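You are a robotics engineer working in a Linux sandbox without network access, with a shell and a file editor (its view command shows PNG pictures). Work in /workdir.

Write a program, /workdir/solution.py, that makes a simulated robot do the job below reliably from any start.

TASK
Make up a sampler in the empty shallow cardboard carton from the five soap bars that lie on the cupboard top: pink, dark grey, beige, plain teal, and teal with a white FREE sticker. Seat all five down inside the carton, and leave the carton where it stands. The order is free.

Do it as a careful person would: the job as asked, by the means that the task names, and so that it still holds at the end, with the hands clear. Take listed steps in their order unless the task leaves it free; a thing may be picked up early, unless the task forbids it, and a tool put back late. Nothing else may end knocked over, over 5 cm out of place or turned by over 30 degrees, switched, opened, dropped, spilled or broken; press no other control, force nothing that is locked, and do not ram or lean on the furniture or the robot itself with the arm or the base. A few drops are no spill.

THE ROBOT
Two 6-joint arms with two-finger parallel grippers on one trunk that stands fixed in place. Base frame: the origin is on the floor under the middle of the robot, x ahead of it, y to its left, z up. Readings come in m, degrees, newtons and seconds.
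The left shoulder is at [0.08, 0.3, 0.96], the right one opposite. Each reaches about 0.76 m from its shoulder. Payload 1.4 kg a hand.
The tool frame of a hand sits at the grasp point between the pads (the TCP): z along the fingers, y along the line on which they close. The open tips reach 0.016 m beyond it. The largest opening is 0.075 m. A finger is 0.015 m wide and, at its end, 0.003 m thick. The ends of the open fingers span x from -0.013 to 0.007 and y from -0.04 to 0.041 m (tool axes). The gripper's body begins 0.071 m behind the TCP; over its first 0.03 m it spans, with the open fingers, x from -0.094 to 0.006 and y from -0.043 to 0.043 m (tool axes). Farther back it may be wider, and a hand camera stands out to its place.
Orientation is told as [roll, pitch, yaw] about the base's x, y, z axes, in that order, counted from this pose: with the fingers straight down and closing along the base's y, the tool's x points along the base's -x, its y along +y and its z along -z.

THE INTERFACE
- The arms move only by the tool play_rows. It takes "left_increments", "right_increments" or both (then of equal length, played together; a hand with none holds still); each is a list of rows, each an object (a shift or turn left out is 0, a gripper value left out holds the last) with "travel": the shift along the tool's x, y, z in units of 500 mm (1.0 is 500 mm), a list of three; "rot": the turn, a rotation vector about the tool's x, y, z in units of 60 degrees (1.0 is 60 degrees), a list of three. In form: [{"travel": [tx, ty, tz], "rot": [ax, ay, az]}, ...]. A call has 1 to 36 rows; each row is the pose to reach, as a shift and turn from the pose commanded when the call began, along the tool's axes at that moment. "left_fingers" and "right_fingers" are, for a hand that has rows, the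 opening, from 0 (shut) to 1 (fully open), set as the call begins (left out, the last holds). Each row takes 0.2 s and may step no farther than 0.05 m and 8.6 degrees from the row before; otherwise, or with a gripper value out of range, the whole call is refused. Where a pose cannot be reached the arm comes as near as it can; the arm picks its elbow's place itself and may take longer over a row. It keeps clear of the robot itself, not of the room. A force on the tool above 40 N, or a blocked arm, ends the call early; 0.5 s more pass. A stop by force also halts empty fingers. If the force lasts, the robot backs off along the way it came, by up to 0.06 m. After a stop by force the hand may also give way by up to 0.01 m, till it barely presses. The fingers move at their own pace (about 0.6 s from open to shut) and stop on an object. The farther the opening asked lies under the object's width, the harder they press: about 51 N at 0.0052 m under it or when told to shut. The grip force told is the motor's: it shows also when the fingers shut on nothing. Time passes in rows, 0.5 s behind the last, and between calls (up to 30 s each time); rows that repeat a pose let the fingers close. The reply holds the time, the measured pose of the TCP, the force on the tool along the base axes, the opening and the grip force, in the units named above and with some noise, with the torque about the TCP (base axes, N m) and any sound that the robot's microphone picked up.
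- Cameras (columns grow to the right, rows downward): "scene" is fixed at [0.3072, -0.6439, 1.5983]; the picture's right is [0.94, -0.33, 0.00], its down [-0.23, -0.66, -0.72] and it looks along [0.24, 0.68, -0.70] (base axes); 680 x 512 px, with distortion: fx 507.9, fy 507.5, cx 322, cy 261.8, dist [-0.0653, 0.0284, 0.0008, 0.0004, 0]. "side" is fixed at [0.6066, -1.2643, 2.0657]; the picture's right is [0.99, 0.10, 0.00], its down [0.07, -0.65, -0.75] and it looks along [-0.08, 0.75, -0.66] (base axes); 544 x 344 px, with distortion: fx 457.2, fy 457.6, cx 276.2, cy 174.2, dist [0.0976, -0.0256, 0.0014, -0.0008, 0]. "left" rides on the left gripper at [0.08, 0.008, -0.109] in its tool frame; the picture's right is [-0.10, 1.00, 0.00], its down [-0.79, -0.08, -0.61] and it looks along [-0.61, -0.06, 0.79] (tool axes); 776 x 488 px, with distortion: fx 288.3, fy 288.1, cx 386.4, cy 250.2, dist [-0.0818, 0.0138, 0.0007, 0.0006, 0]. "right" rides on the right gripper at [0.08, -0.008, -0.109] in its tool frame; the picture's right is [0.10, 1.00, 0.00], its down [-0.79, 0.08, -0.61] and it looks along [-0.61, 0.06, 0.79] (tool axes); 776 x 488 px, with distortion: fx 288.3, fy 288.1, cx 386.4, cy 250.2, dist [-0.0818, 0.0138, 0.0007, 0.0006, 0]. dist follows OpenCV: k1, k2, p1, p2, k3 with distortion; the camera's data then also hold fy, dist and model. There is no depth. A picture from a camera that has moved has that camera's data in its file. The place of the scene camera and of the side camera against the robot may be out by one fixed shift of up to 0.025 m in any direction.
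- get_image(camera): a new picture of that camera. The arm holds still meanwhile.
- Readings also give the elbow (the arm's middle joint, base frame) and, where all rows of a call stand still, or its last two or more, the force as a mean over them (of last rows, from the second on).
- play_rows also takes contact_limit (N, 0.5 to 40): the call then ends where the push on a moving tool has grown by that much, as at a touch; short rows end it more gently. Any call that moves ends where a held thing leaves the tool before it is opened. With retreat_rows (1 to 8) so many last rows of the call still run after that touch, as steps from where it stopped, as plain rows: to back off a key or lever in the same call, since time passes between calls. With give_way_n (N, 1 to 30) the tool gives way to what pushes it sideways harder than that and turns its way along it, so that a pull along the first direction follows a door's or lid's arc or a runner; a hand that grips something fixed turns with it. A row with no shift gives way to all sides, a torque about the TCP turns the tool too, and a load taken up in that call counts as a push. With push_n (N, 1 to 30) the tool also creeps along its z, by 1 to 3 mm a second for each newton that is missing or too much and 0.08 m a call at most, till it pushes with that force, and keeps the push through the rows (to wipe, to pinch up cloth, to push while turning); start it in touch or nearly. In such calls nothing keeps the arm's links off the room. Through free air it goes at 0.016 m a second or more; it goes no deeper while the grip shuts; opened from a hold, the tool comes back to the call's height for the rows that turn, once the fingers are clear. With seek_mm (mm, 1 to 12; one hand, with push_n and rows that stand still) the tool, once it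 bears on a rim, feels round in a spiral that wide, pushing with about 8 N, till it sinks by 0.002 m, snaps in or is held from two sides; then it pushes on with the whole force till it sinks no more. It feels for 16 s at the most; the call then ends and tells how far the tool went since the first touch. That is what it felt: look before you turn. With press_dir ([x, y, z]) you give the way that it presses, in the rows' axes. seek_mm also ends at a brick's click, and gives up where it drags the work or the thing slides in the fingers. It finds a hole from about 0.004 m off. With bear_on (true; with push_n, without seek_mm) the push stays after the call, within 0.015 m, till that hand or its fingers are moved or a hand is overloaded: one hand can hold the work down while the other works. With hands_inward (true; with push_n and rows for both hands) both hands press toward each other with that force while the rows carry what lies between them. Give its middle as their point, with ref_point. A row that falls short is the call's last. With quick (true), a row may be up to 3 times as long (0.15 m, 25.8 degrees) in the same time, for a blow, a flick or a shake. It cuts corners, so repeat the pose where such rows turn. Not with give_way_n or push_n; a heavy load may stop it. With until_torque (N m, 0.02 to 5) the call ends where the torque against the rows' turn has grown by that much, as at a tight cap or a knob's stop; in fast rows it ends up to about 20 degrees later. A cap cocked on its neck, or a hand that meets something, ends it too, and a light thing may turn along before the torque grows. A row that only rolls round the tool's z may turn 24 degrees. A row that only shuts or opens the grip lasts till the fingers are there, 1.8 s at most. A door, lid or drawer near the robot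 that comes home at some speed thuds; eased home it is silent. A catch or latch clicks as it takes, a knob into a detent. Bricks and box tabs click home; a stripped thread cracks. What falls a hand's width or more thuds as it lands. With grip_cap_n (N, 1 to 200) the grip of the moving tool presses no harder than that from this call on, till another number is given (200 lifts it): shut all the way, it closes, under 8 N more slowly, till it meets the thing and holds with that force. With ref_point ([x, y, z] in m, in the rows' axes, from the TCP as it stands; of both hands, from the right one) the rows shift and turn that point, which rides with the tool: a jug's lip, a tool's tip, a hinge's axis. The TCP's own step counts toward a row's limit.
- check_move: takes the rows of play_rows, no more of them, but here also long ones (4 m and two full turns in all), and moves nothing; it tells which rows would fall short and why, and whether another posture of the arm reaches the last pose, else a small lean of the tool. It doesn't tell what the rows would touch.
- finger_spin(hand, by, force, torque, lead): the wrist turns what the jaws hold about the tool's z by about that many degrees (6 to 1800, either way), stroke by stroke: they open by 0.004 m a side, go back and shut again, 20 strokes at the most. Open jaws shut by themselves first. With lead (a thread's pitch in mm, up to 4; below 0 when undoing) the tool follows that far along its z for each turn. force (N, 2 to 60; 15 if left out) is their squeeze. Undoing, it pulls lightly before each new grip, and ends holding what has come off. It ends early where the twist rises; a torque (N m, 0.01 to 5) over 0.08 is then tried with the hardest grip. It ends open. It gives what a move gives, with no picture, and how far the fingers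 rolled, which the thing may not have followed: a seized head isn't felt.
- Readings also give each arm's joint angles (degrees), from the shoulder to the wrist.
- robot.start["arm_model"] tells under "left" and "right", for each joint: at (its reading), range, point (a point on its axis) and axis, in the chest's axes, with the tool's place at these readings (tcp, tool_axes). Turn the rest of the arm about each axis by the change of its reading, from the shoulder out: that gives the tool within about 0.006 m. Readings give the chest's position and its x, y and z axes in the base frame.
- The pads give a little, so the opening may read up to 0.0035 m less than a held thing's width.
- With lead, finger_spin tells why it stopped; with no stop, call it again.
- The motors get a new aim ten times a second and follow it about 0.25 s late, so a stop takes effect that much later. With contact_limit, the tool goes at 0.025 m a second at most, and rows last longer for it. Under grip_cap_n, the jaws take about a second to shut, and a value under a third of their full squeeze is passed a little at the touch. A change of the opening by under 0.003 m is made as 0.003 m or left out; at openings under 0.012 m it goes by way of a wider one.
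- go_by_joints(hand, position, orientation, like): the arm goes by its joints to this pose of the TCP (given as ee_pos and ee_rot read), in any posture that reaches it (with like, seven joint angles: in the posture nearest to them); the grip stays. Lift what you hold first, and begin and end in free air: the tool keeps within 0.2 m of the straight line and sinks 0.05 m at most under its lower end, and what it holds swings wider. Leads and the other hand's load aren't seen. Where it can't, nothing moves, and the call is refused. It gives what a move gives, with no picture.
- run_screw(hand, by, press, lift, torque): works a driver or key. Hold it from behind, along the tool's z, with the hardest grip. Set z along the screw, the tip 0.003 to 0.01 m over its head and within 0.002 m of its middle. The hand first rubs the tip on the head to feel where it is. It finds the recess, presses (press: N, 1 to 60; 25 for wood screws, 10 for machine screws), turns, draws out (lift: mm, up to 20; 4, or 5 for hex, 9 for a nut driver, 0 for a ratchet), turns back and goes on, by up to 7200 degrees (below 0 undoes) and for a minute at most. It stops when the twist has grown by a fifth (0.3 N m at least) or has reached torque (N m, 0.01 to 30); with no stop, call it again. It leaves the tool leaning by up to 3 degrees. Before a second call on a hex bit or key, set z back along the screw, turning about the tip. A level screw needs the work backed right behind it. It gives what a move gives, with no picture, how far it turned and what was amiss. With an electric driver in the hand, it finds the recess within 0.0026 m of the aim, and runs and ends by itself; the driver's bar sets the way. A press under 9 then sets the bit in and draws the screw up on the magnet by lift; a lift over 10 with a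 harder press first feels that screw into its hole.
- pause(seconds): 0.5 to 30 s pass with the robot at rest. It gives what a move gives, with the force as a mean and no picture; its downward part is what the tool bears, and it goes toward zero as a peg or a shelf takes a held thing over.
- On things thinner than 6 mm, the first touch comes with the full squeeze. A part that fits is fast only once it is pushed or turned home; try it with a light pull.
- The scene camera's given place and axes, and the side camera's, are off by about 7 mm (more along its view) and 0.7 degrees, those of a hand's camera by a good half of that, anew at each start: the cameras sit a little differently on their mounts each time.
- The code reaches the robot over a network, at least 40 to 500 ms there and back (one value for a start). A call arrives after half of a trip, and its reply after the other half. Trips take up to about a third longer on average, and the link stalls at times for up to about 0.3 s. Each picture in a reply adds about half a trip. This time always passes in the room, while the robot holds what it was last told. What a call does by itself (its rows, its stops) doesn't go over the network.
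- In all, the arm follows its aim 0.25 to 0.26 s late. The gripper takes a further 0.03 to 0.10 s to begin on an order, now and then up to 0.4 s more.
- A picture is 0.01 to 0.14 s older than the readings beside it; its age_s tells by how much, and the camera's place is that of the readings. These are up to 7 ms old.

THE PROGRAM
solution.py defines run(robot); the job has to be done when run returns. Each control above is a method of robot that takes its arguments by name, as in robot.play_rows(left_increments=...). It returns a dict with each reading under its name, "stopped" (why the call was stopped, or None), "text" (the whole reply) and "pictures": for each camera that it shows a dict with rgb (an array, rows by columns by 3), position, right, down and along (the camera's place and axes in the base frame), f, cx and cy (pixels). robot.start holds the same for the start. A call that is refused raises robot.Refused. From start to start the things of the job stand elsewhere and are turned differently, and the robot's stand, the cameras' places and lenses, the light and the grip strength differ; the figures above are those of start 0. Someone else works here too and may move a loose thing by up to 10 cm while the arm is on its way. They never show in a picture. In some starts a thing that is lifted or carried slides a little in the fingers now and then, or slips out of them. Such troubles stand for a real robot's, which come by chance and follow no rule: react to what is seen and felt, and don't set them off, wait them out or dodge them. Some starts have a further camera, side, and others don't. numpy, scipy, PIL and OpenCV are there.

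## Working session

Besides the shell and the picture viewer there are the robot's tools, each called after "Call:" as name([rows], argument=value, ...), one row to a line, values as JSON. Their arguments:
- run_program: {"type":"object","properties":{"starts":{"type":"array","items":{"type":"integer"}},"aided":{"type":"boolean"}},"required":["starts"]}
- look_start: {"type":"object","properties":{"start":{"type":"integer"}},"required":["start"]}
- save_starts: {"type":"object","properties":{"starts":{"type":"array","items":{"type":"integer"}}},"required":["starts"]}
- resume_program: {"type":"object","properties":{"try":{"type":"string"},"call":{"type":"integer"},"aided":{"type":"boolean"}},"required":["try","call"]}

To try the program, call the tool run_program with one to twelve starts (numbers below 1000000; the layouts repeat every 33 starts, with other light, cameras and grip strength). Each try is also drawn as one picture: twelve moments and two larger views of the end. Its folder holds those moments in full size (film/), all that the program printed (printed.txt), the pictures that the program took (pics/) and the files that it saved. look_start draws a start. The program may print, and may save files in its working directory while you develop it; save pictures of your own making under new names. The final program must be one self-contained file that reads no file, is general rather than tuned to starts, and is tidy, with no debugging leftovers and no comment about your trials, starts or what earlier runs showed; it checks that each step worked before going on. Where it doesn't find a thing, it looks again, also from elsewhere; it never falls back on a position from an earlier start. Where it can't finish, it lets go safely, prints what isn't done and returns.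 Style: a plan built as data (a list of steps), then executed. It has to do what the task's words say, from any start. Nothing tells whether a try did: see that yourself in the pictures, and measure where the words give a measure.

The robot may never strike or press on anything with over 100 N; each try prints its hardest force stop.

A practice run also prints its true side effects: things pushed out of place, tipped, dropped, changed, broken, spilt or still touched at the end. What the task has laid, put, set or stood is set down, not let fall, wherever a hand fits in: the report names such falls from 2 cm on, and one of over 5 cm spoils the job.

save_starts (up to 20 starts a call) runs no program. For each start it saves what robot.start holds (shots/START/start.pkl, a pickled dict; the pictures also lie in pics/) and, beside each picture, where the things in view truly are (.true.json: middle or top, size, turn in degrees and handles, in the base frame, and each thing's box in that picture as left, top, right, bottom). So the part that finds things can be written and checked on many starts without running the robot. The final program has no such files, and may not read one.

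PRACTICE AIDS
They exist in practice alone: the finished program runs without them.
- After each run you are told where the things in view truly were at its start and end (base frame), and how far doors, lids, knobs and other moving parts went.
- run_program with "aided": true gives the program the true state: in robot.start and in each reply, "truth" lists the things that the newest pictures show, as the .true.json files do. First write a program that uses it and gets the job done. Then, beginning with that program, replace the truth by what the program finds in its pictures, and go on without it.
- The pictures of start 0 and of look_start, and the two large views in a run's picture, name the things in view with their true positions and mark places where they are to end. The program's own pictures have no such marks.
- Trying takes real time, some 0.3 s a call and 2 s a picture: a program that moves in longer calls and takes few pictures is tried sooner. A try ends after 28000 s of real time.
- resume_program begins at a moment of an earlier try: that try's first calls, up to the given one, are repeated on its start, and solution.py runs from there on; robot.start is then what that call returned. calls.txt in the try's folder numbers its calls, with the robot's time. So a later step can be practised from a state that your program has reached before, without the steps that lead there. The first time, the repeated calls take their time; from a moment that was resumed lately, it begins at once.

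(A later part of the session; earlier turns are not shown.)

```bash
cd /workdir; cat src/10_geometry.py; cat src/30_world.py
```

```text
"""Pack five soap bars into the shallow carton, flat and in two layers.

The hand cameras find the bars (by their labels) and the carton (by its outline), and every
picture also refines a model of each arm's errors. From what has been seen a plan is built as a
list of steps. The steps are executed and checked one by one, and the plan is built anew
whenever the world turns out to differ from it.
"""
import contextlib
import functools
import itertools
from collections import namedtuple

import cv2
import numpy as np
from scipy.spatial.transform import Rotation

NAMES = ("pink", "dark grey", "beige", "plain teal", "stickered teal")
TOP = 0.86                                    # height of the cupboard top
BAR = np.array([0.0575, 0.0305, 0.0105])      # half sizes
CARTON = np.array([0.131, 0.079, 0.030])
WALL = 0.003
FLOOR, RIM = TOP + WALL, TOP + 2 * CARTON[2]
OPEN = 0.075
UP = np.array([0.0, 0.0, 1.0])


# ---------------------------------------------------------------------------------- geometry

def rigid(turn=(0, 0, 0), shift=(0, 0, 0)):
    """4 x 4 pose (or a stack of them) from a rotation vector and a shift."""
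    turn, shift = np.broadcast_arrays(np.array(turn, float), np.array(shift, float))
    pose = np.zeros(turn.shape[:-1] + (4, 4))
    pose[..., :3, :3] = Rotation.from_rotvec(turn.reshape(-1, 3).copy()).as_matrix().reshape(turn.shape + (3,))
    pose[..., :3, 3], pose[..., 3, 3] = shift, 1
    return pose


def screw(x):
    return rigid(x[:3], x[3:])


def unscrew(pose):
    return np.r_[Rotation.from_matrix(pose[:3, :3]).as_rotvec(), pose[:3, 3]]


def inv(pose):
    return np.linalg.inv(pose)


def put(pose, points):
    """Points given in the frame of pose, told in the frame that pose is given in."""
    return points @ np.swapaxes(pose[..., :3, :3], -1, -2) + pose[..., None, :3, 3]


def adjoint(pose):
    turn, shift = pose[:3, :3], pose[:3, 3]
    return np.block([[turn, np.zeros((3, 3))], [np.cross(shift, turn.T).T, turn]])


def flat(x, y, z, yaw):
    return rigid((0, 0, yaw), (x, y, z))


def yaw_of(pose):
    return np.arctan2(pose[..., 1, 0], pose[..., 0, 0])


def shifted(pose, by):
    return rigid(shift=by) @ pose


def blend(a, b, share):
    """Poses on the straight way from a to b."""
    share = np.asarray(share, float)[..., None]
    pose = a @ rigid(share * unscrew(inv(a) @ b)[:3])
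    pose[..., :3, 3] = a[:3, 3] + share * (b[:3, 3] - a[:3, 3])
    return pose


def apart(a, b):
    """Distance and angle between two poses."""
    step = unscrew(inv(a) @ b)
    return np.linalg.norm(step[3:]), np.linalg.norm(step[:3])


def gap(a, b):
    return np.linalg.norm(a[:3, 3] - b[:3, 3])


def aligned(pose, like):
    """The pose of a box, or that with its other end foremost, whichever is nearer to the given one."""
    return pose @ rigid(np.pi * UP * (pose[:3, 0] @ like[:3, 0] < 0))


def lattice(*axes):
    return np.stack(np.meshgrid(*axes, indexing="ij"), -1).reshape(-1, len(axes))


def corners(half):
    return lattice(*[(-h, h) for h in half])


def half_of(name):
    return CARTON if name == "carton" else BAR


def solids_of(name, pose):
    """A thing as a list of boxes (pose, half sizes)."""
    if name != "carton":
        return [(pose, BAR)]
    walls = []
    for axis, sign in itertools.product((0, 1), (-1, 1)):
        half, middle = CARTON.copy(), np.zeros(3)
        half[axis], middle[axis] = WALL / 2, sign * (CARTON[axis] - WALL / 2)
        walls.append((pose @ rigid(shift=middle), half))
    return walls


class Arm:
    """Kinematics of one arm, with the errors between its readings and the truth."""

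    AXES = np.array([[0, 0, 1], [0, 1, 0], [0, 1, 0], [0, 1, 0], [1, 0, 0], [0, 0, 1]], float)
    LINKS = np.array([[0.02, 0, 0], [0, 0, 0.264], [-0.06, 0, 0.245], [0, 0, 0.074],
                      [0, 0, 0], [0.044, 0, 0.1663]])
    LOW = np.radians([-100, -80, 31, -84, -80, -112])
    HIGH = np.radians([100, 110, 165, 84, 80, 112])
    # Spread of the errors: base (turn, shift), joint zeros, camera mount (turn, shift).
    SPREAD = np.r_[[0.015] * 3, [0.012] * 3, np.radians([1, 1.5, 1.5, 4, 4, 4]),
                   [0.006] * 3, [0.004] * 3]

    def __init__(self, name, start):
        self.name, self.side = name, 1 if name == "left" else -1
        self.foot = np.array([0.06, 0.3 * self.side, start["chest position"][2]])
        self.mount = inv(self.reading(start)) @ camera_pose(start["pictures"][name])
        self.base, self.zeros, self.seat = np.eye(4), np.zeros(6), np.eye(4)

    def reading(self, reply):
        turn = Rotation.from_euler("xyz", reply[self.name + "_ee_rot"], degrees=True)
        return rigid(turn.as_rotvec(), reply[self.name + "_ee_pos"]) @ rigid((0, np.pi, 0))

    def frames(self, joints):
        frames = [rigid(shift=self.foot)]
        for turn, link in zip(rigid(self.AXES * joints[:, None]), rigid(shift=self.LINKS)):
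            frames.append(frames[-1] @ turn @ link)
        return frames

    def invert(self, pose):
        """Joint angles of the ideal arm; out of reach, the elbow comes out straight."""
        turn = pose[..., :3, :3]
        wrist = pose[..., :3, 3] - turn @ self.LINKS[5] - self.foot
        swing = np.arctan2(wrist[..., 1], wrist[..., 0])
        cos, sin = np.cos(swing)[..., None], np.sin(swing)[..., None]
        ahead = cos * turn[..., 0, :] + sin * turn[..., 1, :]
        across = cos * turn[..., 1, :] - sin * turn[..., 0, :]
        pitch = np.arctan2(ahead[..., 2], turn[..., 2, 2]) % (2 * np.pi)
        out = np.hypot(wrist[..., 0], wrist[..., 1]) - self.LINKS[0, 0] - self.LINKS[3, 2] * np.sin(pitch)
        up = wrist[..., 2] - self.LINKS[3, 2] * np.cos(pitch)
        upper, fore = np.linalg.norm(self.LINKS[1:3], axis=1)
        bend = np.arccos(np.clip((out**2 + up**2 - upper**2 - fore**2) / (2 * upper * fore), -1, 1))
        shoulder = np.arctan2(out, up) - np.arctan2(fore * np.sin(bend), upper + fore * np.cos(bend))
        elbow = bend - np.arctan2(self.LINKS[2, 0], self.LINKS[2, 2])
        return np.stack([swing, shoulder, elbow, pitch - shoulder - elbow,
                         -np.arcsin(np.clip(across[..., 2], -1, 1)),
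                         np.arctan2(across[..., 0], across[..., 1])], -1)

    def tool(self, joints):
        """Where the tool truly is at these joint readings."""
        return self.base @ self.frames(joints + self.zeros)[-1]

    def camera(self, joints):
        return self.tool(joints) @ self.mount @ self.seat

    def joints_for(self, pose):
        return self.invert(inv(self.base) @ pose) - self.zeros

    def slack(self, pose):
        """How far the joints stay within their range, as read and in truth (radians)."""
        joints = self.joints_for(pose)
        return np.min([np.minimum(q - self.LOW, self.HIGH - q).min(-1)
                       for q in (joints, joints + self.zeros)], axis=0)


def camera_pose(picture):
    axes = np.column_stack([picture["right"], picture["down"], picture["along"]])
    return rigid(Rotation.from_matrix(axes).as_rotvec(), picture["position"])


def hand_pose(point, heading, lean=0.0, tilt=0.0):
    """Tool pose whose fingers point down, leant towards heading and tilted sideways."""
    heading, lean, tilt = (np.asarray(a, float)[..., None] for a in (heading, lean, tilt))
    x, y, z = np.eye(3)
    return rigid(heading * z, point) @ rigid(tilt * x) @ rigid((np.pi - lean) * y)


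# ------------------------------------------------------------------------------------- world

WOBBLE = np.repeat([0.003, 0.0008], 3)        # what the arm model leaves unexplained in one view
SURE = 0.92                                   # quality from which one fit is believed by itself
DOUBT = np.repeat([0.2, 0.03], 3)             # how wrong the first guess of a pose may be
# Where to seek a thing that has not been seen since it was moved.
JOLTS = rigid(np.outer([0, 0.18, -0.18, 0, 0, 0.36, -0.36], UP), np.outer([0, 0, 0, 0.01, -0.01, 0, 0], (0, 1, 0)))


class Stay:
    """A thing for as long as it lies in one place."""

    def __init__(self, name, pose, sighted=False):
        self.name, self.pose, self.first, self.sighted = name, pose, pose, sighted


class Sighting:
    """A fit as a whitened measurement of a pose in the camera's frame."""

    def __init__(self, stay, seen, fit):
        values, vectors = np.linalg.eigh(fit.hessian)
        values = np.sqrt(np.maximum(values, 1e-6))
        self.stay, self.seen, self.unseen = stay, seen, inv(seen)
        self.root, self.rest = (vectors * values).T, vectors.T @ fit.gradient / values

    def misfit(self, pose):
        return self.root @ unscrew(self.unseen @ pose) + self.rest

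    def surprise(self, view):
        """By how many standard deviations this differs from what was known before."""
        pose = inv(view.pose) @ self.stay.pose
        slack = self.root @ np.c_[adjoint(inv(pose)) * 1.5 * WOBBLE, np.diag(np.repeat([0.015, 0.001], 3))]
        misfit = self.misfit(pose)
        return np.sqrt(misfit @ np.linalg.solve(np.eye(6) + slack @ slack.T, misfit))


class World:
    """What is known of the things and of the arms' errors, fitted to all views together."""

    def __init__(self, arms):
        self.arms, self.views, self.stays, self.grippers = arms, [], {}, {}
        self.ground, self.clutter = np.zeros((0, 1, 2), np.float32), {}

    def poses(self):
        return {name: stay.pose for name, stay in self.stays.items()}

    def flattened(self):
        """The poses of all things, with those that lie nearly flat laid exactly so."""
        rests = {name: self.resting(stay)[0] for name, stay in self.stays.items()}
        return self.clutter | {name: rests[name] if pose[2, 2] > 0.995 and gap(pose, rests[name]) < 0.006 else pose
                               for name, pose in self.poses().items()}

    def note_ground(self):
        """Widen the part of the top that is known to bear things."""
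        feet = [put(pose, corners(half_of(name)))[:, None, :2]
                for name, pose in self.poses().items() if name == "carton" or abs(pose[2, 3] - TOP - BAR[2]) < 0.004]
        self.ground = cv2.convexHull(np.float32(np.concatenate([self.ground, *feet])))

    def solids(self, but=()):
        return [box for name, stay in self.stays.items() if name not in but for box in solids_of(name, stay.pose)]

    def resting(self, stay):
        """The nearest pose in which the thing would lie flat on something, and how surely it does."""
        x, y, z = stay.pose[:3, 3]
        levels, spread = [TOP + half_of(stay.name)[2]], 1.0
        if stay.name != "carton" and "carton" in self.stays and in_carton(self.stays["carton"].pose, stay.pose):
            levels, spread = FLOOR + BAR[2] * np.array([1, 3]), 4.0
        level = min(levels, key=lambda height: abs(height - z))
        return flat(x, y, level, yaw_of(stay.pose)), np.array([0.006, 0.006, 1, 1, 1, 0.0004]) * spread

    def solve(self, tolerances=(4, 4, 4)):
        """Robust least squares over the arms' errors, each view's wobble and each thing's pose."""
        stays = list({id(s.stay): s.stay for view in self.views for s in view.sightings}.values())
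        sizes = [(arm, 18) for arm in self.arms] + [(item, 6) for item in self.views + stays]
        ends = np.cumsum([size for _, size in sizes])
        place = {item: np.arange(end - size, end) for (item, size), end in zip(sizes, ends)}
        for tolerance in tolerances:
            hessian, gradient = np.eye(ends[-1]), np.zeros(ends[-1])

            def add(index, change, misfit, scale=np.inf):
                weighted = change.T / (1 + misfit @ misfit / scale**2)
                hessian[np.ix_(index, index)] += weighted @ change
                gradient[index] += weighted @ misfit

            for arm in self.arms:
                pivot = rigid(shift=arm.foot)
                errors = np.r_[unscrew(inv(pivot) @ arm.base @ pivot), arm.zeros, unscrew(arm.seat)]
                add(place[arm], np.diag(1 / arm.SPREAD), errors / arm.SPREAD)
                if arm in self.grippers:
                    own, mount = self.grippers[arm], arm.mount @ arm.seat
                    add(place[arm][12:], -own.root @ adjoint(mount), own.misfit(inv(mount)))
            for view in self.views:
                arm = view.arm
                add(place[view], np.diag(1 / WOBBLE), unscrew(view.wobble) / WOBBLE)
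                frames = [adjoint(arm.base @ frame) for frame in arm.frames(view.joints + arm.zeros)[:6]]
                moves = np.column_stack([frames[0], *[f[:, :3] @ axis for f, axis in zip(frames, arm.AXES)],
                                         adjoint(view.pose), adjoint(view.pose)])
                for sighting in view.sightings:
                    pose = sighting.stay.pose
                    add(np.r_[place[arm], place[view], place[sighting.stay]],
                        sighting.root @ np.c_[-adjoint(inv(pose)) @ moves, np.eye(6)],
                        sighting.misfit(inv(view.pose) @ pose), tolerance)
            for stay in stays:
                rest, spread = self.resting(stay)
                add(place[stay], np.diag(1 / spread), unscrew(inv(rest) @ stay.pose) / spread, tolerance)
                add(place[stay], np.diag(1 / DOUBT), unscrew(inv(stay.first) @ stay.pose) / DOUBT)
            step = -np.linalg.solve(hessian, gradient)
            for arm in self.arms:
                base, zeros, seat = step[place[arm]].reshape(3, 6)
                pivot = rigid(shift=arm.foot)
                arm.base = arm.base @ pivot @ screw(base) @ inv(pivot)
                arm.zeros, arm.seat = arm.zeros + zeros, arm.seat @ screw(seat)
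            for view in self.views:
                view.wobble = view.wobble @ screw(step[place[view]])
                view.locate()
            for stay in stays:
                stay.pose = stay.pose @ screw(step[place[stay]])

    def read(self, reader, search, hiding=()):
        """Fits of the things in one view: where they are expected, and with search wherever else."""
        fits = []
        for name, stay in self.stays.items():
            fit, solids = reader.fit_carton if name == "carton" else reader.fit_bar, [*self.solids([name]), *hiding]
            tries = (fit(stay.pose @ jolt, solids) for jolt in JOLTS[:1 if stay.sighted else None])
            fits += itertools.islice(filter(None, tries), 1)
        for seed in reader.label_seeds() if search else ():
            if not any(overlap(seed, fit.pose) for fit in fits if fit.name != "carton" and fit.quality > SURE):
                fits += filter(None, [reader.fit_bar(seed, self.solids(but=NAMES))])
        return [fit for fit in fits if fit.name == "carton" or not any(
            other.name != "carton" and other.quality > fit.quality and overlap(fit.pose, other.pose) for other in fits)]

    def packed(self):
        """The bars in the carton, in its frame."""
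        carton = self.poses().get("carton")
        return {name: inv(carton) @ pose for name, pose in self.poses().items()
                if name != "carton" and carton is not None and in_carton(carton, pose)}

    def observe(self, reader, search=False, hiding=()):
        """Take in one more view and tell what it shows; a thing that has moved begins a new stay."""
        view, carton, packed = reader.view, self.stays["carton"], self.packed()
        expected, strays = {}, {}
        for fit in self.read(reader, search, hiding):
            there = [name for name, stay in self.stays.items()
                     if alike(name, stay.pose, fit, 0.014 if stay.sighted or fit.name not in name else 0.07)]
            if there:
                expected[there[0]] = fit
            elif fit.name == "carton" or fit.quality > SURE and fit.name in NAMES:
                strays[fit.name] = fit
        fits = {**strays, **expected}
        for name, fit in fits.items():
            sighting = Sighting(self.stays.get(name), inv(view.pose) @ fit.pose, fit)
            if not (sighting.stay and sighting.stay.sighted) or sighting.surprise(view) > 5:
                sighting.stay = self.stays[name] = Stay(name, fit.pose, sighted=True)
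            view.sightings.append(sighting)
        self.views.append(view)
        self.solve()
        if self.stays["carton"] is not carton:
            self.stays.update({name: Stay(name, self.stays["carton"].pose @ pose)
                               for name, pose in packed.items() if name not in fits})
        return set(fits)

    def seen_from(self, view):
        """The things as the view's arm has to take them just there, its unexplained error included."""
        error = view.arm.camera(view.joints) @ inv(view.pose)
        return {name: error @ pose for name, pose in self.flattened().items()}

    def regroup(self, seen, before):
        """Make things of pairs (view, fit): one of those that agree, named by most of them."""
        groups, self.stays = [], {}
        for view, fit in sorted(seen, key=lambda pair: -pair[1].quality):
            group = next((g for g in groups if alike(g[0][1].name, g[0][1].pose, fit, 0.035)), None)
            groups.append([(view, fit)]) if group is None else group.append((view, fit))
        for group in sorted(groups, key=lambda g: -sum(fit.quality**12 for _, fit in g)):
            best = group[0][1]
            votes = {name: sum((fit.name == name) + 0.1 * (fit.name.split()[-1] in name) for _, fit in group)
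                     + 3 * (name in before and alike(name, before[name], best, 0.014))
                     for name in (*NAMES, "carton") if name not in self.stays}
            name = max(votes, key=votes.get, default=None)
            clash = any(overlap(best.pose, pose) and abs(best.pose[2, 3] - pose[2, 3]) < 0.014
                        for other, pose in self.poses().items() if "carton" not in (name, other))
            if votes.get(name) and not clash and (len(group) > 1 or best.quality > SURE):
                self.stays[name] = Stay(name, best.pose, sighted=True)
                for view, fit in group:
                    view.sightings.append(Sighting(self.stays[name], inv(view.pose) @ fit.pose, fit))

    def survey(self, views):
        """Take in views of a still scene afresh, going over them again as the arms become better known."""
        before, packed = self.poses(), self.packed()
        self.views += [view for view in views if view not in self.views]
        for arm in self.arms:
            fit = arm not in self.grippers and fit_gripper([view for view in views if view.arm is arm])
            if fit:
                self.grippers[arm] = Sighting(None, fit.pose, fit)
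                arm.seat = inv(fit.pose @ arm.mount)
        for search in (True, True, False):
            for view in views:
                view.sightings = []
                view.locate()
            self.regroup([(view, fit) for view in views for fit in self.read(Reader(view), search)], before)
            self.solve((1000, 300, 100, 30, 10, 4, 4))
            if search and "carton" not in self.stays:
                pose = find_carton(np.mean([Reader(view).carton_votes() for view in views], axis=0))
                if pose is not None:
                    self.stays["carton"] = Stay("carton", aligned(pose, before.get("carton", pose)))
        if "carton" in self.stays:
            for name, pose in packed.items():
                self.stays.setdefault(name, Stay(name, self.stays["carton"].pose @ pose))
            self.note_ground()
            self.clutter = {Clutter(views, self.poses(), self.ground): rigid(shift=(TOP + CARTON[2]) * UP)}


def alike(name, pose, fit, within):
    """Whether a fit may be of the thing that lies at this pose."""
    distance, angle = apart(pose, fit.pose)
    return (name == "carton") == (fit.name == "carton") and distance < within and angle < 0.5


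def overlap(pose, other):
    """Whether of two bars lying so one would hide the other's label."""
    return np.linalg.norm(pose[:2, 3] - other[:2, 3]) < 0.04


def in_carton(carton, pose):
    return (abs((inv(carton) @ pose)[:2, 3]) < CARTON[:2]).all()
```

```bash
cd /workdir; cat src/40_reach.py
```

```text
# ----------------------------------------------------------------------- reach and clearance

RELEASE = 0.067                               # opening at which a bar is let go
TIP_HEIGHT = 0.002                            # of the fingertips over a gripped bar's underside
# Boxes (least corner, greatest corner) round the hand's plate, motor, camera stalk and camera.
HAND_BOXES = (((-0.096, -0.046, -0.102), (0.008, 0.046, -0.071)),
              ((-0.080, -0.036, -0.210), (-0.008, 0.036, -0.102)),
              ((-0.008, -0.018, -0.148), (0.090, 0.018, -0.123)),
              ((0.073, -0.024, -0.136), (0.105, 0.024, -0.104)))


def box_edges(low, high):
    ends = lattice(*zip(low, high))
    return [(a, b) for a, b in itertools.combinations(ends, 2) if (a != b).sum() == 1]


@functools.lru_cache(maxsize=None)
def hand_points(width):
    """Points on the edges of the hand (tool frame)."""
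    fingers = finger_points(width)
    edges = [pair for finger in fingers for a, b in zip(finger, finger[1:]) for pair in zip(a, b)]
    edges += [(piece[1], piece[3]) for finger in fingers for piece in finger[2:]]
    body = [edge for box in HAND_BOXES for edge in box_edges(*box)]
    return np.vstack([fingers.reshape(-1, 3), along_edges(edges, 0.007)[0], along_edges(body, 0.012)[0],
                      *[lattice(*zip(*box)) for box in HAND_BOXES]])


BAR_POINTS = np.vstack([corners(BAR), along_edges([e for e in box_edges(-BAR, BAR) if e[0][2] == e[1][2]], 0.012)[0]])


def clearance(points, things, rise=3):
    """How far sets of points (..., n, 3) stay from things; height over them counts rise times."""
    least = np.full(points.shape[:-2], 0.05)
    for name, pose in things.items():
        half, local = half_of(name), put(inv(pose), points)
        beside = np.maximum(abs(local[..., 0]) - half[0], abs(local[..., 1]) - half[1])
        if name == "carton":
            beside = abs(beside + WALL / 2) - WALL / 2
        elif isinstance(name, Clutter):         # taken to be as tall as the carton
            half, beside = CARTON, name.distance(local)
        least = np.minimum(least, np.maximum(beside, rise * (local[..., 2] - half[2])).min(-1))
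    return least


def lowest(poses, points):
    return (poses[..., 2, :3] @ points.T).min(-1) + poses[..., 2, 3]


def standing(poses, points, height):
    """The poses moved up or down until the lowest of the points is at that height."""
    poses = poses.copy()
    poses[..., 2, 3] += height - lowest(poses, points)
    return poses


def squeeze(room, least, ample):
    """Cost of having little room: none from ample on, 1 at least, impossible below."""
    return np.where(room < least, np.inf, (np.maximum(ample - room, 0) / (ample - least)) ** 2)


def grip_pose(lean, offset):
    """The tool in the frame of a bar that it holds across its width, short of its middle."""
    pose = hand_pose((-offset, 0, 0), 0, np.radians(lean))
    return standing(pose, finger_points(2 * BAR[1]).reshape(-1, 3), TIP_HEIGHT - BAR[2])


GRIPS = [grip_pose(lean, offset) for lean in (0, 14, 26, 37, 46) for offset in (0, 0.018, 0.035)]
ENDS = rigid([(0, 0, 0), (0, 0, np.pi)])


# Least joint slack (radians), least and ample room (m), and how much height counts as room.
# A plan keeps something in hand for its execution.
Margins = namedtuple("Margins", "slack least ample rise", defaults=(0.01, 3))
ROOMY, TIGHT, DOING = Margins(0.02, 0.003), Margins(0.005, 0.0015), Margins(-0.01, 0.0005)
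# A tool pose, the pose over it from which it is reached, and what that costs.
Option = namedtuple("Option", "cost tool over")


def hover(arm, tools, height, slack):
    """Poses over the given ones, drawn back towards the shoulder as far as the reach demands."""
    inward = arm.foot - tools[..., :3, 3]
    inward *= (1, 1, 0) / np.linalg.norm(inward[..., :2], axis=-1, keepdims=True)
    overs, short = tools.copy(), np.ones(len(tools), bool)
    for back in (0, 0.008, 0.016, 0.028, 0.045):
        overs[short, :3, 3] = (tools[:, :3, 3] + back * inward + height[..., None] * UP)[short]
        short[short] = arm.slack(overs[short]) < slack
    return overs, ~short


def rate(arm, tools, points, things, margins):
    """The options of bringing the points, which ride with the tool, down to each of these poses."""
    slack, least, ample, rise = margins
    cost, overs = 0.6 * squeeze(arm.slack(tools), slack, 0.2), tools.copy()
    room, live = np.full(len(tools), -1.0), np.flatnonzero(np.isfinite(cost))
    if len(live):
        points = points[(tools[live, 2, :3] @ points.T + tools[live, 2, 3:] < RIM + 0.003 + ample / rise).any(0)]
        room[live] = clearance(put(tools[live], points), things, rise)
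        live = live[room[live] >= least]
    if len(live):
        overs[live], reached = hover(arm, tools[live], RIM + 0.014 - lowest(tools[live], points), slack)
        room[live[~reached]] = -1
        way = (overs - tools)[:, :3, 3]
        aslant = live[way[live, :2].any(1)]
        for share in (0.2, 0.4, 0.6, 0.8):
            passing = put(tools[aslant], points) + share * way[aslant, None]
            room[aslant] = np.minimum(room[aslant], clearance(passing, things))
    return Option(cost + 2 * squeeze(room, least, ample), tools, overs)


def cheapest(options, extra=0):
    cost = options.cost + extra
    return Option(*(column[cost.argmin()] for column in options._replace(cost=cost)))


def above(things, height):
    """The things that stand up over this height."""
    return {name: pose for name, pose in things.items()
            if put(pose, corners(half_of(name)))[:, 2].max() > height + 0.008}


def pick_option(arm, grip, bar, things, margins):
    """The best way to take a bar with this grip; the closing fingers may turn it a little."""
    turns, pivot = np.radians([0, -7, 7]), rigid(shift=(grip[0, 3], 0, 0))
    bars = (bar @ ENDS[:, None] @ pivot @ rigid(np.outer(turns, UP)) @ inv(pivot)).reshape(-1, 4, 4)
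    things = above(things, bar[2, 3] - BAR[2])
    options = rate(arm, bars @ grip, hand_points(OPEN), things, margins)
    jostling = squeeze(clearance(put(bars, BAR_POINTS), things), -0.004, 0)
    return cheapest(options, 3 * np.tile(abs(turns), 2) + jostling + 10 * abs(grip[0, 3]))


# Ways to hold a bar askew while setting it down: pitch (far end up) and roll, in degrees.
SLANTS = [(pitch, roll) for pitch in (0, 7, -7) for roll in (0, 7, -7, 14, -14, 20, -20)
          if abs(pitch) + abs(roll) <= 21]
FINE_SLANTS = lattice(np.arange(-9, 11, 3), np.arange(-21, 22, 3.5))


def place_options(arm, grip, slots, things, margins, slants=SLANTS):
    """For each slot of one level, the best way to set down a bar that is held with this grip."""
    hand = hand_points(RELEASE)
    points, body = np.vstack([hand, put(inv(grip), BAR_POINTS)]), hand[hand[:, 2] < -0.05]
    things = above(things, slots[0, 2, 3] - BAR[2])
    best = Option(np.full(len(slots), np.inf), slots.copy(), slots.copy())
    for end, (pitch, roll) in itertools.product(ENDS, np.radians(slants)):
        tool = standing(rigid((roll, 0, 0)) @ rigid((0, -pitch, 0)) @ grip, points, 0.0012 - BAR[2])
        fall = (tool @ inv(grip))[2, 3]
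        if min(0.018 - fall, lowest(tool, body) + BAR[2] - 0.003) > 1.2 * margins.least:
            options = rate(arm, slots @ (end @ tool), points, things, margins)
            options.cost[:] += 70 * (fall - 0.0012)
            better = options.cost < best.cost
            for kept, new in zip(best, options):
                kept[better] = new[better]
    return best


# A stroke of the shut fingers against a bar's side: the spot, from the bar's middle, and its travel.
Stroke = namedtuple("Stroke", "spot travel")
# Attitudes of the shut hand for a stroke: heading against the arm's own, lean, roll (degrees).
ATTITUDES = np.radians(lattice(range(-60, 61, 8), (0, 15, 25, 30, *range(35, 60, 3)), range(-102, 103, 12)))


def touching(arm, bar, spot):
    """Poses of the shut hand just short of a spot on a bar's side, and how clumsy each is."""
    points, ground = hand_points(0.0), bar[2, 3] - BAR[2]
    tips, body = points[points[:, 2] > -0.05], points[points[:, 2] <= -0.05]
    spot = spot @ bar[:3, :3]
    axis = np.argmax(abs(spot) / BAR)
    outward, sideways = bar[:3, axis] * np.sign(spot[axis]), bar[:3, 1 - axis]
    contact = bar[:3, 3] + BAR[axis] * outward + spot[1 - axis] * sideways
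    heading, lean, roll = ATTITUDES.T
    attitudes = hand_pose(contact, heading + bearing(arm, contact), lean) @ rigid(np.outer(roll, UP))
    attitudes = attitudes[arm.slack(attitudes) > -0.3]
    tools = np.concatenate([standing(attitudes, tips, ground + height) for height in (0.004, 0.007)])
    placed = put(tools, tips) - contact
    depth = np.where(placed[..., 2] < BAR[2] + 0.001, -placed @ outward, -np.inf)
    leading = depth > depth.max(1, keepdims=True) - 0.003
    beside = (placed @ sideways * leading).sum(1) / leading.sum(1)
    tools[:, :3, 3] += np.outer(depth.max(1), outward) - np.outer(beside, sideways)
    clumsy = (60 * (lowest(tools, tips) - ground) + squeeze(lowest(tools, body) - ground, 0.006, 0.015)
              + 2 * np.maximum(tools[:, :3, 2] @ outward, 0) + abs(tools[:, :3, 2] @ sideways)
              + squeeze(clearance(put(tools, body), {"bar": bar}), 0.003, 0.01))
    return tools[np.isfinite(clumsy)], clumsy[np.isfinite(clumsy)], outward


def stroke_options(arm, bar, stroke, things, margins):
    """The best way to make a stroke, as the options of its beginning and its end; the hand may turn between them."""
    def rated(tools):
        return rate(arm, tools, hand_points(0.0), things, Margins(margins.slack, margins.least + 0.005, 0.022, 1))

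    tools, clumsy, outward = touching(arm, bar, stroke.spot)
    if not len(tools):
        return [Option(np.inf, None, None)] * 2
    begins, ends = rated(shifted(tools, 0.006 * outward)), rated(shifted(tools, stroke.travel))
    some = np.argsort(begins.cost + clumsy)[:150]
    turns = np.arccos(np.clip((np.einsum("aij,bij->ab", tools[some, :3, :3], tools[:, :3, :3]) - 1) / 2, -1, 1))
    costs = (begins.cost + clumsy)[some, None] / 2 + (ends.cost + clumsy) / 2 + turns + 3 * turns**2
    best, first, last = np.inf, 0, 0
    for row, end in zip(*np.unravel_index(np.argsort(costs, axis=None)[:60], costs.shape)):
        if costs[row, end] < best:
            cost = costs[row, end] + rated(blend(begins.tool[some[row]], ends.tool[end], np.arange(1, 6) / 6)).cost.max()
            best, first, last = min((best, first, last), (cost, some[row], end))
    return Option(best, begins.tool[first], begins.over[first]), Option(best, ends.tool[last], ends.over[last])


def bearing(arm, point):
    return np.arctan2(point[..., 1] - arm.foot[1], point[..., 0] - arm.foot[0])


def vantages(arm, point):
    """Tool poses from which the hand's camera has the point in open view, from three sides."""
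    for heading in bearing(arm, point) + np.radians([0, 30, -30]):
        for slant in np.radians(np.arange(22, 63, 8)):
            eye = point - 0.26 * np.array([np.sin(slant) * np.cos(heading), np.sin(slant) * np.sin(heading),
                                           -np.cos(slant)])
            pose = hand_pose((0, 0, 0), heading, slant - np.radians(17))
            pose = shifted(pose, eye - (pose @ arm.mount)[:3, 3])
            if arm.slack(pose) > 0.05 and lowest(pose, hand_points(OPEN)) > RIM + 0.025:
                yield pose
                break
```

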